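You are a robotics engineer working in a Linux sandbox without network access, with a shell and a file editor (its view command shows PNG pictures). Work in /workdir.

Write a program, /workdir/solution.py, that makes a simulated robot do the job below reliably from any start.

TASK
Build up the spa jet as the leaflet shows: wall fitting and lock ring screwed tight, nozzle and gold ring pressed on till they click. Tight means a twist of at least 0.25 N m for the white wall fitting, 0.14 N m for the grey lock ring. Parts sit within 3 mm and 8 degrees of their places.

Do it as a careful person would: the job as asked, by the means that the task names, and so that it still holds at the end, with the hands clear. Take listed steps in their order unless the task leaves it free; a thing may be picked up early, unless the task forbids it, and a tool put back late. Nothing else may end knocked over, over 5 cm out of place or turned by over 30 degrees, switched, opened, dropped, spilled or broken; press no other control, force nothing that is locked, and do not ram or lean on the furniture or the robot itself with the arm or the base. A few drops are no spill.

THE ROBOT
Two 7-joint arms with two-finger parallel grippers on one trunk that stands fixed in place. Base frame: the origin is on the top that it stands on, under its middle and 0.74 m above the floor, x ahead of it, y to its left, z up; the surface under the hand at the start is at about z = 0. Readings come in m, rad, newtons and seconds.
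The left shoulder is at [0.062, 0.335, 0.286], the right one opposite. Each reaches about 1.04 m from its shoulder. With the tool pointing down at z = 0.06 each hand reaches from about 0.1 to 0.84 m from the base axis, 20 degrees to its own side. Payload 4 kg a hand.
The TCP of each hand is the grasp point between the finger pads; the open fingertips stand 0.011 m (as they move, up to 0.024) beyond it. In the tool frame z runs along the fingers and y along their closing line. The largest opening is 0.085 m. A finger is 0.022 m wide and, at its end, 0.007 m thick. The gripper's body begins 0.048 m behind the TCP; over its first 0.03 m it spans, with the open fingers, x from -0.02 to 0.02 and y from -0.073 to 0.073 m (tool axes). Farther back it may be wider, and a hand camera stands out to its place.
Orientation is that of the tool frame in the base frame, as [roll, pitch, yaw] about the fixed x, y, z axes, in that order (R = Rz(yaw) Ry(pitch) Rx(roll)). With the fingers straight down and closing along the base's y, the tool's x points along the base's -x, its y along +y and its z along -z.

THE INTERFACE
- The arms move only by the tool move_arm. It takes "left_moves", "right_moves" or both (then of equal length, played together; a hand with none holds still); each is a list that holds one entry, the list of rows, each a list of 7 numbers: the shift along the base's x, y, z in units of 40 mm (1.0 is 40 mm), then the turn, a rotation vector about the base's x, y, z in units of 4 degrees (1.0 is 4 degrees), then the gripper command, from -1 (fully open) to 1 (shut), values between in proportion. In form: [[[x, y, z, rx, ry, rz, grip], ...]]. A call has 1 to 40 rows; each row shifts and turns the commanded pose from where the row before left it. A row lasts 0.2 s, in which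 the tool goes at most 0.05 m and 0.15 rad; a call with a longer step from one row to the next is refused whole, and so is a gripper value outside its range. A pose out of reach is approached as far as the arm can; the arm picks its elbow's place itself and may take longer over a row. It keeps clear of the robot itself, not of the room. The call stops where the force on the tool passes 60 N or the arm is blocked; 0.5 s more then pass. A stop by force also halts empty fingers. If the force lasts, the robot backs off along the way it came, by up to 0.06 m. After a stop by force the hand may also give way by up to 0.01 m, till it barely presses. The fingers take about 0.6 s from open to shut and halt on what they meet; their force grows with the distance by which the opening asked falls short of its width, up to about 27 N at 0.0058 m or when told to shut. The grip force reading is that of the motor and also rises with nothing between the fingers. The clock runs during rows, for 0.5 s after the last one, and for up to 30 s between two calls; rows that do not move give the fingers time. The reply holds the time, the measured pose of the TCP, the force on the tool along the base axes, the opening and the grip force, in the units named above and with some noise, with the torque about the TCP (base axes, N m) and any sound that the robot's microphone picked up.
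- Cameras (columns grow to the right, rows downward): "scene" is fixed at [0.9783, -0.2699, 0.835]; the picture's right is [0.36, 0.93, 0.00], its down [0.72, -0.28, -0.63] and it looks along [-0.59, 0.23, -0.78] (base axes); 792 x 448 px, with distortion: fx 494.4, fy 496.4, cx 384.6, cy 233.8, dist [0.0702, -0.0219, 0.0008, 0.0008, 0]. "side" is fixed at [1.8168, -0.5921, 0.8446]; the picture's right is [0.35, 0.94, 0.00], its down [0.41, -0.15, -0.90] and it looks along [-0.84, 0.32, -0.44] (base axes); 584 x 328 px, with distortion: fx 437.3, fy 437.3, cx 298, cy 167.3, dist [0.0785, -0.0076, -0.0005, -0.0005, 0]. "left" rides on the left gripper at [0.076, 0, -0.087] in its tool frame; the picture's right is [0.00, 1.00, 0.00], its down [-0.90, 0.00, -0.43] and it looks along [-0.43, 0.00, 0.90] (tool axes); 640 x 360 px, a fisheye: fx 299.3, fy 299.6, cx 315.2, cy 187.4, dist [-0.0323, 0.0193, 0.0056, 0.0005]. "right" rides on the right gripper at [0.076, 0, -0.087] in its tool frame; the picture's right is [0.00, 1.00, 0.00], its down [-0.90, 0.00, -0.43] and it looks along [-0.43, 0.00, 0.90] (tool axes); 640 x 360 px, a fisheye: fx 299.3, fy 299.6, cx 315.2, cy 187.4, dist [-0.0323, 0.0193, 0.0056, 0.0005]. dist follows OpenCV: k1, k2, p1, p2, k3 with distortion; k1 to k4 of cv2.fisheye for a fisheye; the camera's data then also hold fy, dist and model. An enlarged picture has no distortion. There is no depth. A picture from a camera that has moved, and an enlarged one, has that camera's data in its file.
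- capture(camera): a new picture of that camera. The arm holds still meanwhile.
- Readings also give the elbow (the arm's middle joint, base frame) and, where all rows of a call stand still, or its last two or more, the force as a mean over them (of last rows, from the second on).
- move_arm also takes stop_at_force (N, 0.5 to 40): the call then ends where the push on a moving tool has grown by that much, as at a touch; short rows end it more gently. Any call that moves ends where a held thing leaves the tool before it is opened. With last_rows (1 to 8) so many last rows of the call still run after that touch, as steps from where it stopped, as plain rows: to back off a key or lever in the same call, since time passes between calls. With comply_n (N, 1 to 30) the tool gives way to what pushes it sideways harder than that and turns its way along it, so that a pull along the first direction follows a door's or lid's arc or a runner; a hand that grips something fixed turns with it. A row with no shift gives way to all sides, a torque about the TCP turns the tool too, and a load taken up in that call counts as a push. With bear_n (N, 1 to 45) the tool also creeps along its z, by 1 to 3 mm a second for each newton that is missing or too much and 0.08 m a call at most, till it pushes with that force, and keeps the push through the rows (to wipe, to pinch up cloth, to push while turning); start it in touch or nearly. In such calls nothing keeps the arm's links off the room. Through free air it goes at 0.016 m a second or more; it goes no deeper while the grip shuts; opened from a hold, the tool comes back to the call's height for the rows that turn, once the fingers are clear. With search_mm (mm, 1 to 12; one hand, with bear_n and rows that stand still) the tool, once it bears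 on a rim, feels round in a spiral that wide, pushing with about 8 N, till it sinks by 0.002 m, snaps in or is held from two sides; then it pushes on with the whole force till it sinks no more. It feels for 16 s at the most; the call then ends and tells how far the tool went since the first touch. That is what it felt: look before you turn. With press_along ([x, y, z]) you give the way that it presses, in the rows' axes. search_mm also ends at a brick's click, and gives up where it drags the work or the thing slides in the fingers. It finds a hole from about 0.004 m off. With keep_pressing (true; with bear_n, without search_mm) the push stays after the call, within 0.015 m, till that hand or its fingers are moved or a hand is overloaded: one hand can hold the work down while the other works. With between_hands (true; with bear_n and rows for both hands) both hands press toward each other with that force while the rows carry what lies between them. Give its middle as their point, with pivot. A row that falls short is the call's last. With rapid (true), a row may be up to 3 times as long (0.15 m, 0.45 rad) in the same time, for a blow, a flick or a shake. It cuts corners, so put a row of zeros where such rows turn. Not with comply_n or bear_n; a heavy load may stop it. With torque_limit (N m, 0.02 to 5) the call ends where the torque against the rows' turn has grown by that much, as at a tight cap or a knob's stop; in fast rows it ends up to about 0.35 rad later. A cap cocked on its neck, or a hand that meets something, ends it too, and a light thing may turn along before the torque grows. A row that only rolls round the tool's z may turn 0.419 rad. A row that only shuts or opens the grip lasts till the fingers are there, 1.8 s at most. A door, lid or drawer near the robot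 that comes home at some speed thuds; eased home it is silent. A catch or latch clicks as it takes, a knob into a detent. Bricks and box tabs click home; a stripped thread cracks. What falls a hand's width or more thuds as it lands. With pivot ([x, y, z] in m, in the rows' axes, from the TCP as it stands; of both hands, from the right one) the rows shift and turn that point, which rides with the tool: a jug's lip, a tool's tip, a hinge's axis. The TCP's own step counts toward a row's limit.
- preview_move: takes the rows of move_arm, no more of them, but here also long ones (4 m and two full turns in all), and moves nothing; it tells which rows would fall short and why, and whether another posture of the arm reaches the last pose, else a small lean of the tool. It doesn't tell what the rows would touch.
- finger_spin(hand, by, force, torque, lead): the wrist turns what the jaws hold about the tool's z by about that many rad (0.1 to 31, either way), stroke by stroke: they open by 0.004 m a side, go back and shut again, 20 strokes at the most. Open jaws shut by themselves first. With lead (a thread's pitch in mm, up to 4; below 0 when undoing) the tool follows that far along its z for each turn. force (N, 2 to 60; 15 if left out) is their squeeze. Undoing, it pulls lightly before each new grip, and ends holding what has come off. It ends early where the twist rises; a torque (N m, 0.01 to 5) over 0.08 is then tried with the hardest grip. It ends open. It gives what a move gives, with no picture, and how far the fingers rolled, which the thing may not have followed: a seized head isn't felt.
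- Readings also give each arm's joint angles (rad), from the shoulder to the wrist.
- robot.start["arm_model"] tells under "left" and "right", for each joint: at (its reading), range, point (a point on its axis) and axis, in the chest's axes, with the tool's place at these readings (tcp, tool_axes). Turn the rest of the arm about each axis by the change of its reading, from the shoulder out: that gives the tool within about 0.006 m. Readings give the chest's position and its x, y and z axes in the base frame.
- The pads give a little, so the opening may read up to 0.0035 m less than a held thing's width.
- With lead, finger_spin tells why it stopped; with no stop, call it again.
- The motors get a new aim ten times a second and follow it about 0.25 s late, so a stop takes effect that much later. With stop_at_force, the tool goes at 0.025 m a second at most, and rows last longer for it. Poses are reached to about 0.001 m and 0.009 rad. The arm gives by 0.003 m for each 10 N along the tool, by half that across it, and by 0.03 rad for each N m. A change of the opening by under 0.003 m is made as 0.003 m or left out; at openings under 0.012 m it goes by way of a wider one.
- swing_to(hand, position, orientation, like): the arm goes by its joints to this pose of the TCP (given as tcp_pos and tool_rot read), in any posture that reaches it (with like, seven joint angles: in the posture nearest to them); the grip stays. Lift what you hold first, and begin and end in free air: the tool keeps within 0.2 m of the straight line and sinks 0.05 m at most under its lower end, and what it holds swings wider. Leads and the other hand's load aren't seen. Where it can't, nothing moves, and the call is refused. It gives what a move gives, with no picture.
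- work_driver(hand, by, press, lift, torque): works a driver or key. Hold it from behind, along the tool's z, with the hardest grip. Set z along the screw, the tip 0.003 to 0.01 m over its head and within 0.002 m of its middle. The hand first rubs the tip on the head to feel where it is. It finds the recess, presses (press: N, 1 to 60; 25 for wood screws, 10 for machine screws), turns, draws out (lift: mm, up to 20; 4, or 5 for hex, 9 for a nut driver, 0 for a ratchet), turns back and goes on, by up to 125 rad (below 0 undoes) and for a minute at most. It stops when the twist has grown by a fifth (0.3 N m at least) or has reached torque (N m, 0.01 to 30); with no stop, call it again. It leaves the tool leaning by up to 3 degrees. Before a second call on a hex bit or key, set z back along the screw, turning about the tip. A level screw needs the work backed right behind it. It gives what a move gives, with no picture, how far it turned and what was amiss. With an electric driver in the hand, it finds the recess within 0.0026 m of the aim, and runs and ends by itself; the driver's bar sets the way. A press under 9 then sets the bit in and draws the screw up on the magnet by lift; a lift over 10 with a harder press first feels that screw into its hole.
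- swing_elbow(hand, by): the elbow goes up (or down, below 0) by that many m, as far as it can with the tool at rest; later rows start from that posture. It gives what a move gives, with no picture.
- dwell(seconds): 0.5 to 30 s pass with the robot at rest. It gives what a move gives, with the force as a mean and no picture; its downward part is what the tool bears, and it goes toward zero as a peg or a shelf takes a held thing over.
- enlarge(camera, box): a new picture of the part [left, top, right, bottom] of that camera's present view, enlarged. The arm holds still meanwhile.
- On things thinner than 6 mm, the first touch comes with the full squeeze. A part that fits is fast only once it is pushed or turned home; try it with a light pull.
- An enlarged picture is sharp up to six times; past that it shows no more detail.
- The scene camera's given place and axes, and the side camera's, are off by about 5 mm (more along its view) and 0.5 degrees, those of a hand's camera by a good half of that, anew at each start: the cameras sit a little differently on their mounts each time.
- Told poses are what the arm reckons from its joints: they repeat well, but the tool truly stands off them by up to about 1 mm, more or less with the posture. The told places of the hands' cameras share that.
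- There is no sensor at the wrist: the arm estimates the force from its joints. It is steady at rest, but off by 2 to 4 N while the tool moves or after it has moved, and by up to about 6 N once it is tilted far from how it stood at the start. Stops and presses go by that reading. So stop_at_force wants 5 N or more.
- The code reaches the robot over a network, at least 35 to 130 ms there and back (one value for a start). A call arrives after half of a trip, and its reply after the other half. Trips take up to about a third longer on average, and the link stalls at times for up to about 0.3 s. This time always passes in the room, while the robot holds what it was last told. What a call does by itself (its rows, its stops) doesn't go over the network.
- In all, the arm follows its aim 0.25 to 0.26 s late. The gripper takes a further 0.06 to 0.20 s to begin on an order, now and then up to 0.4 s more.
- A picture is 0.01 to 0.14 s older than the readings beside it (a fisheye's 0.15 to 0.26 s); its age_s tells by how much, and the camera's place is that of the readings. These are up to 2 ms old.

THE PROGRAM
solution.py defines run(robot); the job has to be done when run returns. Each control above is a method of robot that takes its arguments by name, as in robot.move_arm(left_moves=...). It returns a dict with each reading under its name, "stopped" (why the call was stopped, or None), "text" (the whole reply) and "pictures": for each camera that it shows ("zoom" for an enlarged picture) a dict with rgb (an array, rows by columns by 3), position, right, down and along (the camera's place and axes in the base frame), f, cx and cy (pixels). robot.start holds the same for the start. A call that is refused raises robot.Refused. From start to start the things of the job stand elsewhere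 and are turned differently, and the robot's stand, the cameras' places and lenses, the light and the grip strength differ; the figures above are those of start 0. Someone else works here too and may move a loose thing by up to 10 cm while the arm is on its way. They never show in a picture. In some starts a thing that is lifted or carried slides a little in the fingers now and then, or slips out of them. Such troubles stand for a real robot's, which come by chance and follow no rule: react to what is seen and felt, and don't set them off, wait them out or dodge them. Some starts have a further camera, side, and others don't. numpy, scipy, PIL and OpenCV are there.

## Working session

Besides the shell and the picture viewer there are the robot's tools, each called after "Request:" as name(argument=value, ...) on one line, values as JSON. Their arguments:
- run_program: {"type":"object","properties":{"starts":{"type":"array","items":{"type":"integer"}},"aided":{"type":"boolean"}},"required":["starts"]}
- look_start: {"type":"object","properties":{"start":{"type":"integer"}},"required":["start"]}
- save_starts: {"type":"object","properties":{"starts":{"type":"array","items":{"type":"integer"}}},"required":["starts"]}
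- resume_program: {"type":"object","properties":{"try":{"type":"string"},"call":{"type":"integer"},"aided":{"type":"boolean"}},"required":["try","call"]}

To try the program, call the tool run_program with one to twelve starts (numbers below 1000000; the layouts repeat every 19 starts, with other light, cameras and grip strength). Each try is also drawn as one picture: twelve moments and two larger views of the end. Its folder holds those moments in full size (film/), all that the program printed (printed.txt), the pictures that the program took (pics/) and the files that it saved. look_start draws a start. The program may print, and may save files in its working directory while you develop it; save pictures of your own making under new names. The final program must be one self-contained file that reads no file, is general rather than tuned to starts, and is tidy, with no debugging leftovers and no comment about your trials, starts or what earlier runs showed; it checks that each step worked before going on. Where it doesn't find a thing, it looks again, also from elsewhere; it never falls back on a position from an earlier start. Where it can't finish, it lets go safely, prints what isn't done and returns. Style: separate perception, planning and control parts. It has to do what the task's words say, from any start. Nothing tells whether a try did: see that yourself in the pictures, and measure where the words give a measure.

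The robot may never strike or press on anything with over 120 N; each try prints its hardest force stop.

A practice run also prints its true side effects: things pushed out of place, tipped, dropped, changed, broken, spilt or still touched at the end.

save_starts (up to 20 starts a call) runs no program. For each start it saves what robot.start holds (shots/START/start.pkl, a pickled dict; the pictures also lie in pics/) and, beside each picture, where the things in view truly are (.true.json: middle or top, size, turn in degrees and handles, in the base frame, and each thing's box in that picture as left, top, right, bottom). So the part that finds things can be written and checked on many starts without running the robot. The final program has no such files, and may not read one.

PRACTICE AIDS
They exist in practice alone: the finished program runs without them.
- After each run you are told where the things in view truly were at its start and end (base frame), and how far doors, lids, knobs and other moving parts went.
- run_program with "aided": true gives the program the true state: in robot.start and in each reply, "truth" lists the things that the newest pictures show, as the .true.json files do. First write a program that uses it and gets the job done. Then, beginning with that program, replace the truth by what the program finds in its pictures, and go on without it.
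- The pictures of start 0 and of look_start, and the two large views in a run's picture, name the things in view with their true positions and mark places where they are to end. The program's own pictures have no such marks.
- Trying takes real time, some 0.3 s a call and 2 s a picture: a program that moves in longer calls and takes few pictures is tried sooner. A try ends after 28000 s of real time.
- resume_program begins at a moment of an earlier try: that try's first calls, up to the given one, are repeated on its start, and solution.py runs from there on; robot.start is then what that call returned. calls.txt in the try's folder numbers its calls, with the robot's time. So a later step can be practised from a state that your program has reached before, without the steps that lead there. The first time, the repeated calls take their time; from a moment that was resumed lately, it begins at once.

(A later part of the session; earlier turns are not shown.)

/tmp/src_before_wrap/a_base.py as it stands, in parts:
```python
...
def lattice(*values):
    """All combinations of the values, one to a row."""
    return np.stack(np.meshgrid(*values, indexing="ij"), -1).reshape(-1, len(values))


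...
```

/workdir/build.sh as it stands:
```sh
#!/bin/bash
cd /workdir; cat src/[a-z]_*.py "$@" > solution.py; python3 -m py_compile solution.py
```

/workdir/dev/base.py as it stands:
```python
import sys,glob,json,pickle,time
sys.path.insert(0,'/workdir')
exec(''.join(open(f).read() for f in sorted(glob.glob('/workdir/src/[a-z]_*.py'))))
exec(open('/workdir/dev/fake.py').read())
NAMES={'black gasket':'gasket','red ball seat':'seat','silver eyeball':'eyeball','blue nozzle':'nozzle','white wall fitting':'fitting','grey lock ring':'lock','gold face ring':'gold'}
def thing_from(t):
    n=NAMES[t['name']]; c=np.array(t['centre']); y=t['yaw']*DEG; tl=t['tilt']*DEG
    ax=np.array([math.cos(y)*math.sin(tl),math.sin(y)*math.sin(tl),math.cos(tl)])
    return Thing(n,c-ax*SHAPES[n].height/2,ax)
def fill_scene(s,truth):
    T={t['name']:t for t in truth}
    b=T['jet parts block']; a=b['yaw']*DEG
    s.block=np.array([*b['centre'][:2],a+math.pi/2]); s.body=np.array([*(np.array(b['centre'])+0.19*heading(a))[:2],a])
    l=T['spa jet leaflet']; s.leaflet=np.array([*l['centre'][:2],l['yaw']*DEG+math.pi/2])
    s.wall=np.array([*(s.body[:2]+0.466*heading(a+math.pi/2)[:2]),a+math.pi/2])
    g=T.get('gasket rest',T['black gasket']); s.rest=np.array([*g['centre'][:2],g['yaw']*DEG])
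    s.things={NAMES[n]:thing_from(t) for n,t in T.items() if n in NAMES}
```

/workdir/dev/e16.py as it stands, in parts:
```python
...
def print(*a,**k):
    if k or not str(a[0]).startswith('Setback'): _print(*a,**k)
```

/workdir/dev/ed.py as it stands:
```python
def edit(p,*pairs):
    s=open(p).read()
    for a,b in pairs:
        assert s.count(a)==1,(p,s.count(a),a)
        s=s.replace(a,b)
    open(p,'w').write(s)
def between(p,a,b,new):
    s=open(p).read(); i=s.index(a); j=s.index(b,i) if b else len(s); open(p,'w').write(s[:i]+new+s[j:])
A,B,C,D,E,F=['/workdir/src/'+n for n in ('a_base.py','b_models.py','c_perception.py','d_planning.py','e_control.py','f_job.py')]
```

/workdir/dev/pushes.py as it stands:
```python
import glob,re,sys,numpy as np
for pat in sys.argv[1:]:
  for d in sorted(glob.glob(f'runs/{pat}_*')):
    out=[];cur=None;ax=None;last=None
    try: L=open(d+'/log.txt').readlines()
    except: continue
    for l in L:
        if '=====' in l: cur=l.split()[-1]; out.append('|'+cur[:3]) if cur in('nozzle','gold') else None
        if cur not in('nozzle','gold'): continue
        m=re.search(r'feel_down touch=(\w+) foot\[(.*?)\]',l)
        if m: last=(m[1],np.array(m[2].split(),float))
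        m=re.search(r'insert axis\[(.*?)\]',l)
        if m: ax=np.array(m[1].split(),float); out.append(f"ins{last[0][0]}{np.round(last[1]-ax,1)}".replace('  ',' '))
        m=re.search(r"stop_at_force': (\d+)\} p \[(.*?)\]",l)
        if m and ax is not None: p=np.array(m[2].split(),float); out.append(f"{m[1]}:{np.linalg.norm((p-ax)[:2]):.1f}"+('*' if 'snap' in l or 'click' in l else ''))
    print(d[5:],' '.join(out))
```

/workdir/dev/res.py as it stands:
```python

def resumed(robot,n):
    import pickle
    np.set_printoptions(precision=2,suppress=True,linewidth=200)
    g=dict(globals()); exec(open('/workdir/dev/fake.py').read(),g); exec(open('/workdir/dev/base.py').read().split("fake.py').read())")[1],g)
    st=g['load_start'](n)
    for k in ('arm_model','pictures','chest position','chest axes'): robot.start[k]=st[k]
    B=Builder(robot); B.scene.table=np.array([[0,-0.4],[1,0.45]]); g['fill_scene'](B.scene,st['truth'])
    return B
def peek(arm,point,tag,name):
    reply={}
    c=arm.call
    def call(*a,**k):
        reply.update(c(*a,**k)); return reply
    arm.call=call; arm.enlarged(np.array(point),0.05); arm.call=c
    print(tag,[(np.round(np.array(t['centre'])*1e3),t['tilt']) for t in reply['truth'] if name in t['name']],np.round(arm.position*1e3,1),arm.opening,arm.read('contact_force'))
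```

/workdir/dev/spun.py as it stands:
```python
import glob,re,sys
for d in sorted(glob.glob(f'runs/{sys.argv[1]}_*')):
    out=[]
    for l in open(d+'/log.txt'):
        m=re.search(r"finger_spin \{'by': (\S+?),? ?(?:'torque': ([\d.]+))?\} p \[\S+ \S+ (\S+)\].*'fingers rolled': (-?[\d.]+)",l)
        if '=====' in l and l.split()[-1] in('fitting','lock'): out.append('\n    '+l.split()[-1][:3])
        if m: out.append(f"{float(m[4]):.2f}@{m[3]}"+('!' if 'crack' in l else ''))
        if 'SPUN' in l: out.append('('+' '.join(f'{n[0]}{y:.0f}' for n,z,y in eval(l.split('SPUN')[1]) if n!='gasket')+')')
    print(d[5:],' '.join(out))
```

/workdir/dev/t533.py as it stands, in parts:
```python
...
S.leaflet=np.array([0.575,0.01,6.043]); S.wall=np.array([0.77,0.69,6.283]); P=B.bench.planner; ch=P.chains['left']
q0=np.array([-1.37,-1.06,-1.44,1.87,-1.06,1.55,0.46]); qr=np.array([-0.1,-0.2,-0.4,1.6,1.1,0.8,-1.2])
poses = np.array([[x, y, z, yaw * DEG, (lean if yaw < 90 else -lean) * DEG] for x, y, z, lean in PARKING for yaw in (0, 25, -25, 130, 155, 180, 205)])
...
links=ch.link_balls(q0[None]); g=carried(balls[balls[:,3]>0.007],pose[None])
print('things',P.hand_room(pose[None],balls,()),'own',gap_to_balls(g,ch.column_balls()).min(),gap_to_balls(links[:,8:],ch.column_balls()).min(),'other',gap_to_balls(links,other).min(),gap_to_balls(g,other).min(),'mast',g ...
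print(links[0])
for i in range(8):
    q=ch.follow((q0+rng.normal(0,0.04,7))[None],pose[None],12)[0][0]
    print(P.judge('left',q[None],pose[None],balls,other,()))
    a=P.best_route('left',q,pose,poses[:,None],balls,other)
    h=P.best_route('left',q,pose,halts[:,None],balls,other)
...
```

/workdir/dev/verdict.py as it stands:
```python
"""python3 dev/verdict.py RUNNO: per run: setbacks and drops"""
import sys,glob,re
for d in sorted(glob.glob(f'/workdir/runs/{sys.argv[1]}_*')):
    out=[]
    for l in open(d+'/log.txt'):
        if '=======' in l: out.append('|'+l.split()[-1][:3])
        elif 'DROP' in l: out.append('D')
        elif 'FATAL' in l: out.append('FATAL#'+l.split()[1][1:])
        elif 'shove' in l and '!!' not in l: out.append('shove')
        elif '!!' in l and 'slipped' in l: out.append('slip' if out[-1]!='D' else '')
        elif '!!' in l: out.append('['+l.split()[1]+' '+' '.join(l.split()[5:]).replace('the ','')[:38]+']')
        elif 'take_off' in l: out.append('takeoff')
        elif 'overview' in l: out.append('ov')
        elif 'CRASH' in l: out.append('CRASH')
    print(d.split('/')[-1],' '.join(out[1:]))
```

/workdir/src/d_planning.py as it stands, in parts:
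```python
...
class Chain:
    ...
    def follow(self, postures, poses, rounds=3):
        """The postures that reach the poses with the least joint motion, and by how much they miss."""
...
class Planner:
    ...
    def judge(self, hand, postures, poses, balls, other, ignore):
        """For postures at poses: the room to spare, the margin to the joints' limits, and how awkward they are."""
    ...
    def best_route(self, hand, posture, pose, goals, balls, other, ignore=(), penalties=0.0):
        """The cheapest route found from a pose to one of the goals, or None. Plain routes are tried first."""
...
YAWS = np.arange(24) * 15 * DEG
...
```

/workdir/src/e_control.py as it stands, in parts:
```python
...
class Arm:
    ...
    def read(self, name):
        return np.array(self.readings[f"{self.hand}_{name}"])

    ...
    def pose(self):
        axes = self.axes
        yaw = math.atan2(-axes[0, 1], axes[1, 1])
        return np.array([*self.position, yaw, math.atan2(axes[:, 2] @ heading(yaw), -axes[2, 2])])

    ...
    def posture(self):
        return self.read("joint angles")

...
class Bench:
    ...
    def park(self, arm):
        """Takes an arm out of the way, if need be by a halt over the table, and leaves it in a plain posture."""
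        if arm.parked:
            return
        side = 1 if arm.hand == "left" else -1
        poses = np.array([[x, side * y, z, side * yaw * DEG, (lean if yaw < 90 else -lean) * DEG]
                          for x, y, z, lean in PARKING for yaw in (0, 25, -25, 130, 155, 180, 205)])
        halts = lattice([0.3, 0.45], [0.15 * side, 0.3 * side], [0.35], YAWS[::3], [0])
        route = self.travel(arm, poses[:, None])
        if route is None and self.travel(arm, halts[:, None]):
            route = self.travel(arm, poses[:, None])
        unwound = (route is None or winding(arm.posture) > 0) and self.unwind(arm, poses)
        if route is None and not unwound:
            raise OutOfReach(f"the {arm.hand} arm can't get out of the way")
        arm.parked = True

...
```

```bash
cd /workdir && ls runs/066_start533/pics | grep png | head -24 | tr '\n' ' '; ls runs/066_start533/film; python3 - <<'EOF'
from PIL import Image
import glob
fs=sorted(glob.glob('/workdir/runs/066_start533/pics/*scene.png')); print(fs)
ims=[Image.open(f) for f in fs[:2]]
W=Image.new('RGB',(sum(i.width for i in ims),ims[0].height)); x=0
for i in ims: W.paste(i,(x,0)); x+=i.width
W.save('/workdir/v/a.png')
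EOF
```

```text
000_left.png 000_right.png 000_scene.png 000_side.png 005_left.png 009_left.png 017_right.png 020_right.png 024_zoom.png 025_right.png 028_zoom.png 029_right.png 031_zoom.png 032_right.png 035_zoom.png 036_right.png 051_zoom.png 052_left.png 054_zoom.png 055_left.png 061_zoom.png 062_left.png 063_scene.png 065_left.png 00_0s.png
01_38s.png
02_63s.png
03_104s.png
04_136s.png
05_187s.png
06_238s.png
07_350s.png
08_478s.png
09_660s.png
10_779s.png
11_891s.png
['/workdir/runs/066_start533/pics/000_scene.png', '/workdir/runs/066_start533/pics/063_scene.png', '/workdir/runs/066_start533/pics/106_scene.png']
```

View /workdir/v/a.png

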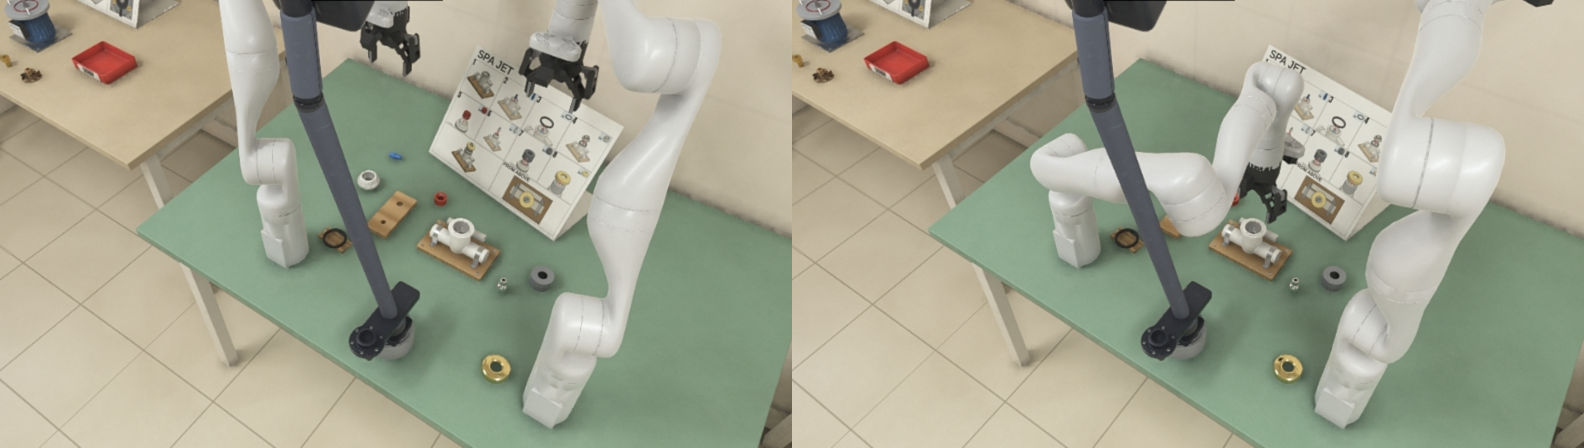

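```bash
cd /workdir && python3 - <<'EOF'
s=open('dev/t533.py').read()
s=s.replace("q=ch.follow((q0+rng.normal(0,0.04,7))[None],pose[None],12)[0][0]","q=q0+rng.normal(0,0.004,7); ps=pose+np.append(rng.normal(0,0.003,3),[0,0])")
s=s.replace("P.best_route('left',q,pose,","P.best_route('left',q,ps,").replace("print(links[0])","").replace("range(8)","range(14)").replace("    print(P.judge('left',q[None],pose[None],balls,other,()))\n","")
open('dev/t533.py','w').write(s)
EOF
python3 dev/t533.py | tail -14; sed -n '/^class Chain/,/^def carried/p' src/d_planning.py | head -100
```

```text
[-1.37 -1.06 -1.44  1.87 -1.06  1.55  0.47] direct 1.7 halt 1.4
[-1.37 -1.06 -1.45  1.87 -1.06  1.55  0.46] direct None halt None
[-1.37 -1.05 -1.44  1.87 -1.06  1.55  0.46] direct None halt None
[-1.37 -1.06 -1.44  1.87 -1.06  1.55  0.46] direct None halt None
[-1.38 -1.05 -1.43  1.87 -1.06  1.55  0.47] direct 1.6 halt 1.4
[-1.37 -1.06 -1.44  1.87 -1.07  1.55  0.46] direct 1.7 halt 1.5
[-1.37 -1.06 -1.43  1.87 -1.06  1.55  0.47] direct 1.6 halt 1.4
[-1.37 -1.06 -1.44  1.87 -1.05  1.54  0.46] direct 1.7 halt 1.4
[-1.37 -1.06 -1.44  1.87 -1.07  1.55  0.46] direct 1.7 halt 1.4
[-1.37 -1.05 -1.44  1.87 -1.06  1.55  0.46] direct None halt None
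[-1.37 -1.06 -1.44  1.87 -1.06  1.54  0.46] direct 1.7 halt 1.5
[-1.37 -1.06 -1.44  1.87 -1.06  1.55  0.47] direct 1.7 halt 1.4
[-1.37 -1.06 -1.44  1.86 -1.06  1.55  0.45] direct 1.7 halt 1.5
[-1.37 -1.06 -1.44  1.88 -1.06  1.55  0.47] direct 1.7 halt 1.4
class Chain:
    """Kinematics of one arm, for many postures at once."""

    def __init__(self, start, hand):
        model = start["arm_model"][hand]
        origin, chest = np.array(start["chest position"]), np.array(start["chest axes"]).T
        self.zero = np.array(model["at"])
        self.low, self.high = np.array(model["range"]).T
        self.points = np.array(model["point"]) @ chest.T + origin
        self.axes = np.array([unit(chest @ axis) for axis in model["axis"]])
        self.tcp = chest @ model["tcp"] + origin
        self.tool = Rotation.from_matrix(chest @ np.array(model["tool_axes"]).T).as_matrix()
        self.cross = np.array([np.cross(np.eye(3), axis) for axis in self.axes])

    def forward(self, postures):
        """TCP, tool axes, joint points and joint axes."""
        angles = np.atleast_2d(postures) - self.zero
        rotation, offset = np.tile(np.eye(3), (len(angles), 1, 1)), np.zeros((len(angles), 3))
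        points, axes = [], []
        for point, axis, cross, angle in zip(self.points, self.axes, self.cross, angles.T[:, :, None, None]):
            points.append(rotation @ point + offset)
            axes.append(rotation @ axis)
            rotation = rotation @ (np.eye(3) + np.sin(angle) * cross + (1 - np.cos(angle)) * (cross @ cross))
            offset = points[-1] - rotation @ point
        return rotation @ self.tcp + offset, rotation @ self.tool, np.stack(points, 1), np.stack(axes, 1)

    def follow(self, postures, poses, rounds=3):
        """The postures that reach the poses with the least joint motion, and by how much they miss."""
        wanted = tool_axes(poses[:, 3], poses[:, 4])
        for remaining in range(rounds, -1, -1):
            tcp, tool, points, axes = self.forward(postures)
            error = np.hstack([poses[:, :3] - tcp, 0.15 * np.cross(tool, wanted, axis=1).sum(2)])
            if not remaining:
                return postures, np.linalg.norm(error, axis=1)
            jacobian = np.concatenate([np.cross(axes, tcp[:, None] - points), 0.3 * axes], 2)
            normal = jacobian.transpose(0, 2, 1) @ jacobian + 2e-4 * np.eye(6)
            postures = postures + np.clip((jacobian @ np.linalg.solve(normal, error[..., None]))[..., 0], -0.4, 0.4)

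    def limit_margin(self, postures):
        return np.minimum(postures - self.low, self.high - postures).min(-1)

    def link_balls(self, postures):
        """Balls (x, y, z, radius) that cover the arm from its shoulder to its wrist."""
        points = self.forward(postures)[2]
        share = np.linspace(0, 1, 7)[1:, None]
        upper = points[:, 1:2] + share * (points[:, 3:4] - points[:, 1:2])
        fore = points[:, 3:4] + share * (points[:, 5:6] - points[:, 3:4])
        centres = np.concatenate([upper, fore], 1)
        return np.concatenate([centres, np.full((*centres.shape[:2], 1), 0.062)], 2)

    def column_balls(self):
        x, y = self.points[0, :2]
        return np.array([[x, y, z, 0.055] for z in np.arange(0.0, 0.2, 0.03)]
                        + [[x, y, z, 0.066] for z in (0.22, 0.26, 0.3)])


def hand_balls(opening):
    """Balls that cover fingers, gripper, cameras and wrist, in the tool frame."""
    tip, half = fingertip_reach(opening), opening / 2
    balls = [[0.082, 0, -0.097, 0.024], [0.055, 0, -0.112, 0.014], [-0.048, 0, -0.095, 0.024],
             [-0.048, 0, -0.12, 0.024], [0, 0, -0.09, 0.028], [0, 0, -0.122, 0.042]]
    balls += [[0, 0, z, 0.048] for z in (-0.16, -0.2, -0.24, -0.28)]
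    for side in (-1, 1):
        for x in (-0.0075, 0.0075):
            balls += [[x, side * (half + 0.0035), tip - back, 0.0035] for back in (0.0035, 0.012, 0.022, 0.032)]
        balls += [[0, side * (half + 0.006), tip - back, 0.008] for back in (0.014, 0.026)]
        balls += [[0, side * (half + 0.012), tip - 0.048, 0.016], [0, side * 0.02, -0.068, 0.021],
                  [0, side * (0.04 + 0.4 * half), tip - 0.07, 0.018], [0, side * 0.05, -0.085, 0.02],
                  [0.058, side * 0.025, -0.15, 0.026]]
    return np.array(balls)


def carried(balls, poses):
```

```bash
cd /workdir && python3 - <<'EOF'
exec(open('dev/ed.py').read())
edit(E,('''        """Takes an arm out of the way, if need be by a halt over the table, and leaves it in a plain posture."""
''','''        """Takes an arm out of the way, and leaves it in a plain posture. A hemmed-in elbow is raised first."""
'''),('''        halts = lattice([0.3, 0.45], [0.15 * side, 0.3 * side], [0.35], YAWS[::3], [0])
        route = self.travel(arm, poses[:, None])
        if route is None and self.travel(arm, halts[:, None]):
            route = self.travel(arm, poses[:, None])
''','''        route = self.travel(arm, poses[:, None])
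        if route is None:
            arm.call("swing_elbow", hand=arm.hand, by=0.06)
            route = self.travel(arm, poses[:, None])
'''))
EOF
cat > dev/e25.py <<'EOF'

def run(robot):
    B=resumed(robot,533); l,r=B.bench.arms
    r.parked=True
    t=B.bench.travel; n=[0]
    def travel(arm,goals,*a,**k):
        print('before',np.round(arm.posture,2),arm.position,arm.read('elbow'))
        n[0]+=1
        if n[0]==1: return None
        res=t(arm,goals,*a,**k); print('travel',len(goals),res is not None,np.round(arm.posture,2),arm.position); return res
    B.bench.travel=travel
    B.bench.park(l)
    print(np.round(l.posture,2),l.position,l.parked)
EOF
./build.sh dev/res.py dev/e25.py dev/hook.py
```

```text
(no output)
```

Request:
resume_program(try="066_start533", call=49, aided=true)

```text
start 533: the program ran to its end; ended at 93 s after 3 calls; force stops 0; side effects: none; picture: runs/074_start533/film.png
truly, at the start (base frame, m): black gasket middle [0.144, 0.258, 0.011], turned -96.0 degrees; red ball seat middle [0.396, 0.116, 0.009], turned 67.0 degrees; silver eyeball middle [0.241, -0.136, 0.021], turned -42.0 degrees; blue nozzle middle [0.462, 0.298, 0.009], turned -80.0 degrees; white wall fitting middle [0.339, 0.299, 0.018], turned 74.0 degrees; grey lock ring middle [0.311, -0.198, 0.015], turned 19.0 degrees; gold face ring middle [0.06, -0.217, 0.009], turned 84.0 degrees; spa jet leaflet middle [0.577, 0.01, 0.133], turned -103.0 degrees; jet parts block middle [0.284, 0.19, 0.008], turned -90.0 degrees; gasket rest middle [0.144, 0.258, 0.004], turned -96.0 degrees
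truly, at the end (base frame, m): black gasket middle [0.144, 0.258, 0.011], turned -96.0 degrees; red ball seat middle [0.396, 0.116, 0.009], turned 67.0 degrees; silver eyeball middle [0.241, -0.136, 0.021], turned -42.0 degrees; blue nozzle middle [0.462, 0.298, 0.009], turned -80.0 degrees; white wall fitting middle [0.339, 0.299, 0.018], turned 74.0 degrees; grey lock ring middle [0.311, -0.198, 0.015], turned 19.0 degrees; gold face ring middle [0.06, -0.217, 0.009], turned 84.0 degrees
before [-1.37 -1.06 -1.44  1.87 -1.06  1.55  0.46] [0.28 0.   0.16] [-0.03 -0.03  0.48]
before [-1.36 -0.9  -1.63  1.87 -0.93  1.35  0.35] [0.28 0.   0.16] [-0.02  0.01  0.54]
travel 28 True [-0.88 -0.13 -0.36  1.2  -0.91  1.3   0.83] [0.52 0.3  0.72]
[-0.88 -0.13 -0.36  1.2  -0.91  1.3   0.83] [0.52 0.3  0.72] True
```

```bash
cd /workdir && python3 - <<'EOF'
exec(open('dev/ed.py').read())
edit(E,('''A hemmed-in elbow is raised first."""''','''An elbow stuck by the mast is raised."""'''),('''        if route is None:
            arm.call("swing_elbow"''','''        if route is None and abs(arm.read("elbow")[1]) < 0.12:
            arm.call("swing_elbow"'''))
s=open('dev/t533.py').read()
s=s.replace("q0=np.array([-1.37,-1.06,-1.44,1.87,-1.06,1.55,0.46])","q0=np.array([-1.36,-0.9,-1.63,1.87,-0.93,1.35,0.35])")
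open('dev/t533.py','w').write(s)
EOF
python3 dev/t533.py | tail -15; grep -n -A16 "def park" src/e_control.py; awk 'length>120' src/*.py; ./build.sh dev/hook.py
```

```text
things [0.056] own 0.2694229534115375 0.2638362176077313 other 0.21366061076253895 0.25816871943270997 mast 0.00770518579997212 0.18308998365969953 walls 0.30990977482454596
[-1.36 -0.9  -1.63  1.87 -0.93  1.35  0.36] direct 1.2 halt 0.9
[-1.36 -0.9  -1.64  1.87 -0.93  1.35  0.35] direct 1.2 halt 0.9
[-1.36 -0.89 -1.63  1.87 -0.93  1.35  0.35] direct 1.2 halt 1.0
[-1.36 -0.9  -1.63  1.87 -0.93  1.35  0.35] direct 1.2 halt 0.9
[-1.37 -0.89 -1.62  1.87 -0.93  1.35  0.36] direct 1.1 halt 1.0
[-1.36 -0.9  -1.63  1.87 -0.94  1.35  0.35] direct 1.2 halt 0.9
[-1.36 -0.9  -1.62  1.87 -0.93  1.35  0.36] direct 1.2 halt 0.9
[-1.36 -0.9  -1.63  1.87 -0.92  1.34  0.35] direct 1.1 halt 0.9
[-1.36 -0.9  -1.63  1.87 -0.94  1.35  0.35] direct 1.2 halt 0.9
[-1.36 -0.89 -1.63  1.87 -0.93  1.35  0.35] direct 1.2 halt 1.0
[-1.36 -0.9  -1.63  1.87 -0.93  1.34  0.35] direct 1.2 halt 0.9
[-1.36 -0.9  -1.63  1.87 -0.93  1.35  0.36] direct 1.2 halt 0.9
[-1.36 -0.9  -1.63  1.86 -0.93  1.35  0.34] direct 1.2 halt 0.9
[-1.36 -0.9  -1.63  1.88 -0.93  1.35  0.36] direct 1.2 halt 0.9
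243:    def park(self, arm):
244-        """Takes an arm out of the way, and leaves it in a plain posture. An elbow stuck by the mast is raised."""
245-        if arm.parked:
246-            return
247-        side = 1 if arm.hand == "left" else -1
248-        poses = np.array([[x, side * y, z, side * yaw * DEG, (lean if yaw < 90 else -lean) * DEG]
249-                          for x, y, z, lean in PARKING for yaw in (0, 25, -25, 130, 155, 180, 205)])
250-        route = self.travel(arm, poses[:, None])
251-        if route is None and abs(arm.read("elbow")[1]) < 0.12:
252-            arm.call("swing_elbow", hand=arm.hand, by=0.06)
253-            route = self.travel(arm, poses[:, None])
254-        unwound = (route is None or winding(arm.posture) > 0) and self.unwind(arm, poses)
255-        if route is None and not unwound:
256-            raise OutOfReach(f"the {arm.hand} arm can't get out of the way")
257-        arm.parked = True
258-
259-    def swing(self, arm, posture):
```

Request:
run_program(starts=[537,533,551,552,553,554,555,556,557,558,559,560], aided=true)

```text
start 537: the program ran to its end; ended at 812 s after 432 calls; force stops 0; side effects: none; picture: runs/075_start537/film.png
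truly, at the start (base frame, m): black gasket middle [0.27, 0.037, 0.011], turned -17.0 degrees; red ball seat middle [0.657, -0.133, 0.009], turned 99.0 degrees; silver eyeball middle [0.423, -0.136, 0.021], turned -21.0 degrees; blue nozzle middle [0.529, 0.064, 0.009], turned 8.0 degrees; white wall fitting middle [0.281, 0.14, 0.018], turned 102.0 degrees; grey lock ring middle [0.787, -0.061, 0.015], turned -165.0 degrees; gold face ring middle [0.927, -0.148, 0.009], turned 70.0 degrees; jet parts block middle [0.41, -0.016, 0.008], turned 0.0 degrees; gasket rest middle [0.27, 0.037, 0.004], turned -17.0 degrees; spa jet leaflet middle [0.73, 0.218, 0.133], turned -8.0 degrees
truly, at the end (base frame, m): black gasket middle [0.6, -0.017, 0.087], turned -19.0 degrees; red ball seat middle [0.6, -0.016, 0.104], turned 101.0 degrees; silver eyeball middle [0.6, -0.016, 0.122], turned -20.0 degrees; blue nozzle middle [0.6, -0.016, 0.072], turned -141.0 degrees; white wall fitting middle [0.6, -0.016, 0.091], turned 90.0 degrees; grey lock ring middle [0.6, -0.016, 0.112], turned -89.0 degrees; gold face ring middle [0.6, -0.016, 0.124], turned -18.0 degrees
The spa jet is built up.

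start 533: the program ran to its end; ended at 843 s after 447 calls; force stops 0; side effects: none; picture: runs/075_start533/film.png
truly, at the start (base frame, m): black gasket middle [0.144, 0.258, 0.011], turned -96.0 degrees; red ball seat middle [0.396, 0.116, 0.009], turned 67.0 degrees; silver eyeball middle [0.241, -0.136, 0.021], turned -42.0 degrees; blue nozzle middle [0.462, 0.298, 0.009], turned -80.0 degrees; white wall fitting middle [0.339, 0.299, 0.018], turned 74.0 degrees; grey lock ring middle [0.311, -0.198, 0.015], turned 19.0 degrees; gold face ring middle [0.06, -0.217, 0.009], turned 84.0 degrees; spa jet leaflet middle [0.577, 0.01, 0.133], turned -103.0 degrees; jet parts block middle [0.284, 0.19, 0.008], turned -90.0 degrees; gasket rest middle [0.144, 0.258, 0.004], turned -96.0 degrees
truly, at the end (base frame, m): black gasket middle [0.285, 0.0, 0.087], turned -70.0 degrees; red ball seat middle [0.284, 0.001, 0.104], turned 64.0 degrees; silver eyeball middle [0.284, 0.001, 0.122], turned -57.0 degrees; blue nozzle middle [0.284, -0.001, 0.072], turned 68.0 degrees; white wall fitting middle [0.284, 0.0, 0.091], turned 64.0 degrees; grey lock ring middle [0.284, 0.0, 0.112], turned 17.0 degrees; gold face ring middle [0.284, 0.0, 0.124], turned 84.0 degrees
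Setback: the eyeball won't go in
The spa jet is built up.

start 551: the program ran to its end; ended at 741 s after 363 calls; force stops 0; side effects: none; picture: runs/075_start551/film.png
truly, at the start (base frame, m): black gasket middle [0.157, -0.121, 0.011], turned 10.0 degrees; red ball seat middle [0.501, -0.16, 0.009], turned -139.0 degrees; silver eyeball middle [0.382, -0.119, 0.021], turned 43.0 degrees; blue nozzle middle [0.396, 0.126, 0.009], turned -115.0 degrees; white wall fitting middle [0.156, 0.074, 0.018], turned -98.0 degrees; grey lock ring middle [0.631, 0.025, 0.015], turned 102.0 degrees; gold face ring middle [0.726, -0.006, 0.009], turned 83.0 degrees; spa jet leaflet middle [0.498, 0.283, 0.133], turned 6.0 degrees; jet parts block middle [0.26, -0.016, 0.008], turned 0.0 degrees
truly, at the end (base frame, m): black gasket middle [0.45, -0.017, 0.086], turned 9.0 degrees; red ball seat middle [0.451, -0.016, 0.104], turned -138.0 degrees; silver eyeball middle [0.451, -0.016, 0.122], turned 42.0 degrees; blue nozzle middle [0.45, -0.016, 0.073], turned -156.0 degrees; white wall fitting middle [0.45, -0.016, 0.091], turned -108.0 degrees; grey lock ring middle [0.45, -0.016, 0.112], turned 101.0 degrees; gold face ring middle [0.45, -0.016, 0.124], turned 99.0 degrees
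The spa jet is built up.

start 552: the program ran to its end; ended at 923 s after 498 calls; force stops 0; side effects: none; picture: runs/075_start552/film.png
truly, at the start (base frame, m): black gasket middle [0.144, 0.258, 0.011], turned -96.0 degrees; red ball seat middle [0.396, 0.117, 0.009], turned 67.0 degrees; silver eyeball middle [0.241, -0.136, 0.021], turned -42.0 degrees; blue nozzle middle [0.462, 0.299, 0.009], turned -80.0 degrees; white wall fitting middle [0.339, 0.299, 0.018], turned 74.0 degrees; grey lock ring middle [0.311, -0.198, 0.015], turned 19.0 degrees; gold face ring middle [0.061, -0.217, 0.009], turned 84.0 degrees; spa jet leaflet middle [0.577, 0.01, 0.133], turned -103.0 degrees; jet parts block middle [0.284, 0.19, 0.008], turned -90.0 degrees
truly, at the end (base frame, m): black gasket middle [0.284, 0.001, 0.086], turned 127.0 degrees; red ball seat middle [0.284, 0.0, 0.104], turned 68.0 degrees; silver eyeball middle [0.284, 0.0, 0.122], turned -43.0 degrees; blue nozzle middle [0.284, 0.0, 0.072], turned -7.0 degrees; white wall fitting middle [0.284, 0.0, 0.091], turned 63.0 degrees; grey lock ring middle [0.284, 0.0, 0.112], turned 15.0 degrees; gold face ring middle [0.284, 0.0, 0.124], turned 52.0 degrees
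Setback: the nozzle slipped out of the fingers
Setback: the gasket slipped out of the fingers
The spa jet is built up.

start 553: the program ran to its end; ended at 790 s after 405 calls; force stops 0; side effects: none; picture: runs/075_start553/film.png
truly, at the start (base frame, m): black gasket middle [0.174, 0.272, 0.011], turned -71.0 degrees; red ball seat middle [0.155, -0.025, 0.009], turned -178.0 degrees; silver eyeball middle [0.417, -0.054, 0.021], turned -28.0 degrees; blue nozzle middle [0.457, 0.334, 0.009], turned -151.0 degrees; white wall fitting middle [0.422, 0.098, 0.018], turned 12.0 degrees; grey lock ring middle [0.209, 0.038, 0.015], turned 86.0 degrees; gold face ring middle [0.362, -0.357, 0.009], turned 27.0 degrees; spa jet leaflet middle [0.607, 0.121, 0.133], turned -88.0 degrees; jet parts block middle [0.334, 0.24, 0.008], turned -90.0 degrees; gasket rest middle [0.174, 0.272, 0.004], turned -71.0 degrees
truly, at the end (base frame, m): black gasket middle [0.334, 0.05, 0.086], turned -73.0 degrees; red ball seat middle [0.334, 0.05, 0.104], turned -177.0 degrees; silver eyeball middle [0.334, 0.05, 0.122], turned -28.0 degrees; blue nozzle middle [0.334, 0.05, 0.072], turned -37.0 degrees; white wall fitting middle [0.334, 0.05, 0.091], turned -11.0 degrees; grey lock ring middle [0.334, 0.05, 0.112], turned 88.0 degrees; gold face ring middle [0.334, 0.05, 0.124], turned 22.0 degrees
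Setback: the nozzle slipped out of the fingers
Setback: the fitting slipped out of the fingers
Setback: the gold has been moved
The spa jet is built up.

start 554: the program ran to its end; ended at 713 s after 370 calls; force stops 0; side effects: none; picture: runs/075_start554/film.png
truly, at the start (base frame, m): black gasket middle [0.203, 0.225, 0.011], turned -100.0 degrees; red ball seat middle [0.211, -0.15, 0.009], turned -6.0 degrees; silver eyeball middle [0.387, -0.195, 0.021], turned 89.0 degrees; blue nozzle middle [0.228, -0.072, 0.009], turned -9.0 degrees; white wall fitting middle [0.391, 0.291, 0.018], turned -56.0 degrees; grey lock ring middle [0.422, -0.018, 0.015], turned -49.0 degrees; gold face ring middle [0.328, -0.278, 0.009], turned 98.0 degrees; jet parts block middle [0.334, 0.14, 0.008], turned -90.0 degrees; spa jet leaflet middle [0.627, -0.095, 0.133], turned -107.0 degrees; gasket rest middle [0.203, 0.225, 0.004], turned -100.0 degrees
truly, at the end (base frame, m): black gasket middle [0.333, -0.05, 0.086], turned -100.0 degrees; red ball seat middle [0.335, -0.051, 0.104], turned -8.0 degrees; silver eyeball middle [0.334, -0.051, 0.122], turned 88.0 degrees; blue nozzle middle [0.334, -0.05, 0.073], turned 173.0 degrees; white wall fitting middle [0.334, -0.05, 0.091], turned -68.0 degrees; grey lock ring middle [0.334, -0.05, 0.112], turned -48.0 degrees; gold face ring middle [0.334, -0.05, 0.124], turned 98.0 degrees
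The spa jet is built up.

start 555: the program ran to its end; ended at 741 s after 371 calls; force stops 0; side effects: none; picture: runs/075_start555/film.png
truly, at the start (base frame, m): black gasket middle [0.26, -0.188, 0.011], turned -26.0 degrees; red ball seat middle [0.871, -0.02, 0.009], turned 150.0 degrees; silver eyeball middle [0.395, -0.14, 0.021], turned 23.0 degrees; blue nozzle middle [0.582, -0.132, 0.009], turned -120.0 degrees; white wall fitting middle [0.213, 0.089, 0.018], turned -62.0 degrees; grey lock ring middle [0.699, -0.035, 0.015], turned 65.0 degrees; gold face ring middle [0.665, -0.149, 0.009], turned -166.0 degrees; spa jet leaflet middle [0.512, 0.264, 0.133], turned 9.0 degrees; jet parts block middle [0.31, -0.016, 0.008], turned 0.0 degrees; gasket rest middle [0.26, -0.188, 0.004], turned -26.0 degrees
truly, at the end (base frame, m): black gasket middle [0.501, -0.016, 0.086], turned -30.0 degrees; red ball seat middle [0.5, -0.016, 0.104], turned 72.0 degrees; silver eyeball middle [0.5, -0.016, 0.122], turned 19.0 degrees; blue nozzle middle [0.5, -0.016, 0.072], turned 60.0 degrees; white wall fitting middle [0.5, -0.016, 0.091], turned -74.0 degrees; grey lock ring middle [0.5, -0.016, 0.112], turned 63.0 degrees; gold face ring middle [0.5, -0.016, 0.124], turned -164.0 degrees
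The spa jet is built up.

start 556: the program ran to its end; ended at 794 s after 436 calls; force stops 0; side effects: none; picture: runs/075_start556/film.png
truly, at the start (base frame, m): black gasket middle [0.27, 0.037, 0.011], turned -17.0 degrees; red ball seat middle [0.657, -0.133, 0.009], turned 99.0 degrees; silver eyeball middle [0.423, -0.136, 0.021], turned -21.0 degrees; blue nozzle middle [0.529, 0.064, 0.009], turned 8.0 degrees; white wall fitting middle [0.281, 0.14, 0.018], turned 102.0 degrees; grey lock ring middle [0.787, -0.061, 0.015], turned -165.0 degrees; gold face ring middle [0.927, -0.148, 0.009], turned 70.0 degrees; jet parts block middle [0.41, -0.016, 0.008], turned 0.0 degrees; gasket rest middle [0.27, 0.037, 0.004], turned -17.0 degrees; spa jet leaflet middle [0.73, 0.218, 0.133], turned -8.0 degrees
truly, at the end (base frame, m): black gasket middle [0.6, -0.016, 0.087], turned -20.0 degrees; red ball seat middle [0.6, -0.016, 0.104], turned 102.0 degrees; silver eyeball middle [0.599, -0.016, 0.122], turned -21.0 degrees; blue nozzle middle [0.6, -0.016, 0.072], turned -157.0 degrees; white wall fitting middle [0.6, -0.016, 0.091], turned 91.0 degrees; grey lock ring middle [0.6, -0.016, 0.112], turned 165.0 degrees; gold face ring middle [0.6, -0.016, 0.124], turned -4.0 degrees
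Setback: the seat has been moved
The spa jet is built up.

start 557: the program ran to its end; ended at 801 s after 430 calls; force stops 0; side effects: none; picture: runs/075_start557/film.png
truly, at the start (base frame, m): black gasket middle [0.293, 0.298, 0.011], turned -114.0 degrees; red ball seat middle [0.376, -0.085, 0.009], turned -76.0 degrees; silver eyeball middle [0.154, 0.29, 0.021], turned 2.0 degrees; blue nozzle middle [0.383, -0.015, 0.009], turned -141.0 degrees; white wall fitting middle [0.394, 0.097, 0.018], turned 153.0 degrees; grey lock ring middle [0.166, -0.004, 0.015], turned 144.0 degrees; gold face ring middle [0.252, -0.339, 0.009], turned 2.0 degrees; spa jet leaflet middle [0.585, 0.031, 0.133], turned -79.0 degrees; gasket rest middle [0.293, 0.298, 0.004], turned -114.0 degrees; jet parts block middle [0.284, 0.19, 0.008], turned -90.0 degrees
truly, at the end (base frame, m): black gasket middle [0.284, 0.0, 0.086], turned -113.0 degrees; red ball seat middle [0.285, 0.0, 0.104], turned -89.0 degrees; silver eyeball middle [0.284, 0.0, 0.122], turned -68.0 degrees; blue nozzle middle [0.284, 0.0, 0.072], turned -44.0 degrees; white wall fitting middle [0.284, 0.0, 0.091], turned 139.0 degrees; grey lock ring middle [0.284, 0.0, 0.112], turned 145.0 degrees; gold face ring middle [0.284, 0.0, 0.124], turned 2.0 degrees
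Setback: the nozzle slipped out of the fingers
Setback: the gasket does not sit in its place
The spa jet is built up.

start 558: the program ran to its end; ended at 763 s after 394 calls; force stops 0; side effects: none; picture: runs/075_start558/film.png
truly, at the start (base frame, m): black gasket middle [0.188, 0.25, 0.011], turned -96.0 degrees; red ball seat middle [0.417, -0.184, 0.009], turned -149.0 degrees; silver eyeball middle [0.232, 0.022, 0.021], turned -128.0 degrees; blue nozzle middle [0.409, 0.209, 0.009], turned -102.0 degrees; white wall fitting middle [0.589, 0.252, 0.018], turned 167.0 degrees; grey lock ring middle [0.452, 0.019, 0.015], turned 127.0 degrees; gold face ring middle [0.187, -0.216, 0.009], turned 126.0 degrees; spa jet leaflet middle [0.628, -0.106, 0.133], turned -92.0 degrees; jet parts block middle [0.334, 0.14, 0.008], turned -90.0 degrees; gasket rest middle [0.188, 0.25, 0.004], turned -96.0 degrees
truly, at the end (base frame, m): black gasket middle [0.334, -0.05, 0.086], turned -96.0 degrees; red ball seat middle [0.334, -0.05, 0.104], turned -149.0 degrees; silver eyeball middle [0.334, -0.049, 0.122], turned -128.0 degrees; blue nozzle middle [0.334, -0.05, 0.072], turned 175.0 degrees; white wall fitting middle [0.334, -0.05, 0.091], turned 156.0 degrees; grey lock ring middle [0.334, -0.05, 0.112], turned 135.0 degrees; gold face ring middle [0.334, -0.05, 0.124], turned 125.0 degrees
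Setback: the nozzle slipped out of the fingers
The spa jet is built up.

start 559: the program ran to its end; ended at 750 s after 382 calls; force stops 0; side effects: none; picture: runs/075_start559/film.png
truly, at the start (base frame, m): black gasket middle [0.219, 0.198, 0.011], turned -117.0 degrees; red ball seat middle [0.418, -0.084, 0.009], turned -172.0 degrees; silver eyeball middle [0.386, 0.051, 0.021], turned 7.0 degrees; blue nozzle middle [0.376, -0.216, 0.009], turned -151.0 degrees; white wall fitting middle [0.438, 0.227, 0.018], turned -151.0 degrees; grey lock ring middle [0.347, -0.322, 0.015], turned 88.0 degrees; gold face ring middle [0.211, -0.257, 0.009], turned 93.0 degrees; spa jet leaflet middle [0.582, -0.116, 0.133], turned -82.0 degrees; jet parts block middle [0.284, 0.09, 0.008], turned -90.0 degrees; gasket rest middle [0.219, 0.198, 0.004], turned -117.0 degrees
truly, at the end (base frame, m): black gasket middle [0.284, -0.1, 0.087], turned -117.0 degrees; red ball seat middle [0.284, -0.1, 0.104], turned -170.0 degrees; silver eyeball middle [0.284, -0.1, 0.122], turned 8.0 degrees; blue nozzle middle [0.284, -0.1, 0.072], turned 158.0 degrees; white wall fitting middle [0.284, -0.1, 0.091], turned -155.0 degrees; grey lock ring middle [0.284, -0.1, 0.112], turned 80.0 degrees; gold face ring middle [0.284, -0.1, 0.124], turned 94.0 degrees
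Setback: the fitting slipped out of the fingers
The spa jet is built up.

start 560: the program ran to its end; ended at 796 s after 402 calls; force stops 0; side effects: none; picture: runs/075_start560/film.png
truly, at the start (base frame, m): black gasket middle [0.157, -0.123, 0.011], turned 23.0 degrees; red ball seat middle [0.825, -0.123, 0.009], turned 10.0 degrees; silver eyeball middle [0.229, -0.12, 0.012], turned -109.0 degrees; blue nozzle middle [0.332, -0.017, 0.009], turned 160.0 degrees; white wall fitting middle [0.326, -0.161, 0.018], turned -47.0 degrees; grey lock ring middle [0.522, -0.189, 0.015], turned -79.0 degrees; gold face ring middle [0.681, -0.073, 0.009], turned 143.0 degrees; spa jet leaflet middle [0.414, 0.239, 0.133], turned 5.0 degrees; jet parts block middle [0.26, -0.016, 0.008], turned 0.0 degrees
truly, at the end (base frame, m): black gasket middle [0.45, -0.016, 0.086], turned 114.0 degrees; red ball seat middle [0.45, -0.017, 0.104], turned -98.0 degrees; silver eyeball middle [0.45, -0.016, 0.122], turned 43.0 degrees; blue nozzle middle [0.45, -0.016, 0.073], turned -55.0 degrees; white wall fitting middle [0.45, -0.016, 0.091], turned -29.0 degrees; grey lock ring middle [0.45, -0.016, 0.112], turned -80.0 degrees; gold face ring middle [0.45, -0.016, 0.124], turned 143.0 degrees
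The spa jet is built up.
```

```bash
cd /workdir; python3 dev/verdict.py 075; python3 dev/spun.py 075 | tr -d '\n' | sed 's/075_/\n075_/g' | cut -c1-230; echo; python3 dev/pushes.py 075 | cut -c1-150; grep "leant on" runs/075*/log.txt
```

```text
075_start533 |noz |gas |fit |sea |eye [#287 eyeball won't go in] |eye |loc |gol
075_start537 |noz |gas |fit |sea |eye |loc |gol
075_start551 |noz |gas |fit |sea |eye |loc |gol
075_start552 |noz slip |noz ov |gas slip |gas |fit |sea |eye |loc |gol
075_start553 |noz slip |noz |gas |fit slip |fit |sea |eye |loc |gol [#362 gold has been moved] |gol
075_start554 |noz |gas |fit |sea |eye |loc |gol
075_start555 |noz |gas |fit |sea |eye |loc |gol
075_start556 |noz |gas |fit |sea [#224 seat has been moved] |sea |eye |loc |gol
075_start557 |noz slip |noz |gas [#168 gasket does not sit in its place] |gas |fit |sea |eye |loc |gol
075_start558 |noz slip |noz |gas |fit |sea |eye |loc |gol
075_start559 |noz |gas |fit slip |fit |sea |eye |loc |gol
075_start560 |noz |gas |fit |sea |eye |loc |gol

075_start533     fit 6.81@114.6 6.81@111.5 5.04@109.1 (f66) 0.02@111.2 (f65)     loc 6.81@130.2 6.81@126.8 4.75@125.0 (f64 l17) 0.02@126.7 (f64 l17)
075_start537     fit 6.81@114.9 6.81@111.0 5.17@109.7 (f90) 0.02@111.0 (f90)     loc 6.81@130.6 6.81@127.4 5.10@125.0 (f90 l-88) 0.04@127.6 (f90 l-89)
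075_start551     fit 6.81@114.8 6.81@111.6 5.17@109.9 (f-106) 0.02@110.3 (f-106)     loc 6.81@131.5 6.81@127.2 5.27@125.6 (f-107 l102) 0.04@127.1 (f-108 l101)
075_start552     fit 6.81@116.6 6.81@112.7 5.41@109.9 (f64) 0.00@110.6 (f64)     loc 6.81@130.2 6.81@126.0 5.31@125.0 (f63 l14) 0.02@126.2 (f63 l15)
075_start553     fit     fit 6.81@116.9 6.81@113.0 5.27@109.2 (f-10) 0.02@112.2 (f-11)     loc 6.81@130.7 6.81@127.9 4.92@125.3 (f-11 l86) 0.02@126.3 (f-11 l88)
075_start554     fit 6.81@115.4 6.81@111.6 5.24@109.6 (f-67) 0.00@111.5 (f-67)     loc 6.81@129.5 6.81@126.9 4.99@123.7 (f-68 l-48) 0.02@126.7 (f-68 l-48)
075_start555     fit 6.81@115.9 6.81@112.1 5.43@110.4 (f-70) 0.02@116.0 (f-71)     loc 6.81@130.6 6.81@127.4 5.31@125.8 (f-74 l64) 0.02@126.7 (f-74 l63)
075_start556     fit 6.81@115.7 6.81@111.7 5.15@108.8 (f91) 0.02@110.4 (f91)     loc 6.81@130.9 6.81@127.7 5.27@125.9 (f91 l165) 0.04@126.5 (f91 l165)
075_start557     fit 6.81@114.4 6.81@111.2 5.45@110.0 (f145) 0.02@110.2 (f143)     loc 6.81@129.7 6.81@125.8 4.99@125.1 (f139 l147) 0.04@126.3 (f139 l145)
075_start558     fit 6.81@115.5 6.81@111.8 5.38@109.9 (f157) 0.02@111.9 (f157)     loc 6.81@131.2 6.81@127.4 5.22@124.4 (f156 l134) 0.04@126.4 (f156 l135)
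075_start559     fit     fit 6.81@113.9 6.81@111.2 5.31@109.0 (f-155) 0.02@110.7 (f-155)     loc 6.81@130.4 6.81@126.0 5.08@124.5 (f-155 l79) 0.02@126.6 (f-155 l80)
075_start560     fit 6.81@114.8 6.81@112.1 5.39@109.6 (f-27) 0.00@110.6 (f-27)     loc 6.81@129.7 6.81@127.4 5.31@125.1 (f-29 l-80) 0.00@126.2 (f-29 l-80)

075_start533 |noz insT[ 0.4 0.9 59.4] 24:2.3* |gol insF[-2.000e-01 -1.000e-01 1.156e+02] 32:0.6*
075_start537 |noz insT[-0.1 0. 59.5] 24:1.8* |gol insF[ 1.000e-01 -1.000e-01 1.151e+02] 32:0.5*
075_start551 |noz insT[ 1. -0.8 59. ] 24:0.1* |gol insF[ 0.5  0.2 115.6] 32:0.4*
075_start552 |noz |noz insT[ 0.2 -0.1 59.2] 24:0.9* |gol insF[ 0.  -0.5 115.2] 32:0.4*
075_start553 |noz |noz insT[ 0.3 0. 59.4] 24:0.6* |gol |gol insF[1.000e-01 7.000e-01 1.151e+02] 32:0.3*
075_start554 |noz insT[ 0.3 0.1 59.3] 24:1.0* |gol insF[ -0.3 -0.4 115. ] 32:0.4*
075_start555 |noz insT[-0.1 0.1 59.6] 24:1.2* |gol insF[ 0.000e+00 -1.000e-01 1.151e+02] 32:1.1*
075_start556 |noz insT[ 0.3 0. 59.5] 24:2.2* |gol insF[-1.000e-01 6.000e-01 1.153e+02] 32:1.0*
075_start557 |noz |noz insT[ 0. 0. 59.] 24:1.5* |gol insF[ -0.3  0.4 115.1] 32:0.1*
075_start558 |noz |noz insT[ 0.3 0.4 58.9] 24:0.7* |gol insF[ 0.5  0. 115.3] 32:0.3*
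075_start559 |noz insT[-0.2 0.2 59.2] 24:0.7* |gol insF[ 4.000e-01 -1.000e-01 1.152e+02] 32:0.9*
075_start560 |noz insT[ 0.4 0.7 59.5] 24:0.8* |gol insF[-1.000e-01 0.000e+00 1.152e+02] 32:0.4*
```

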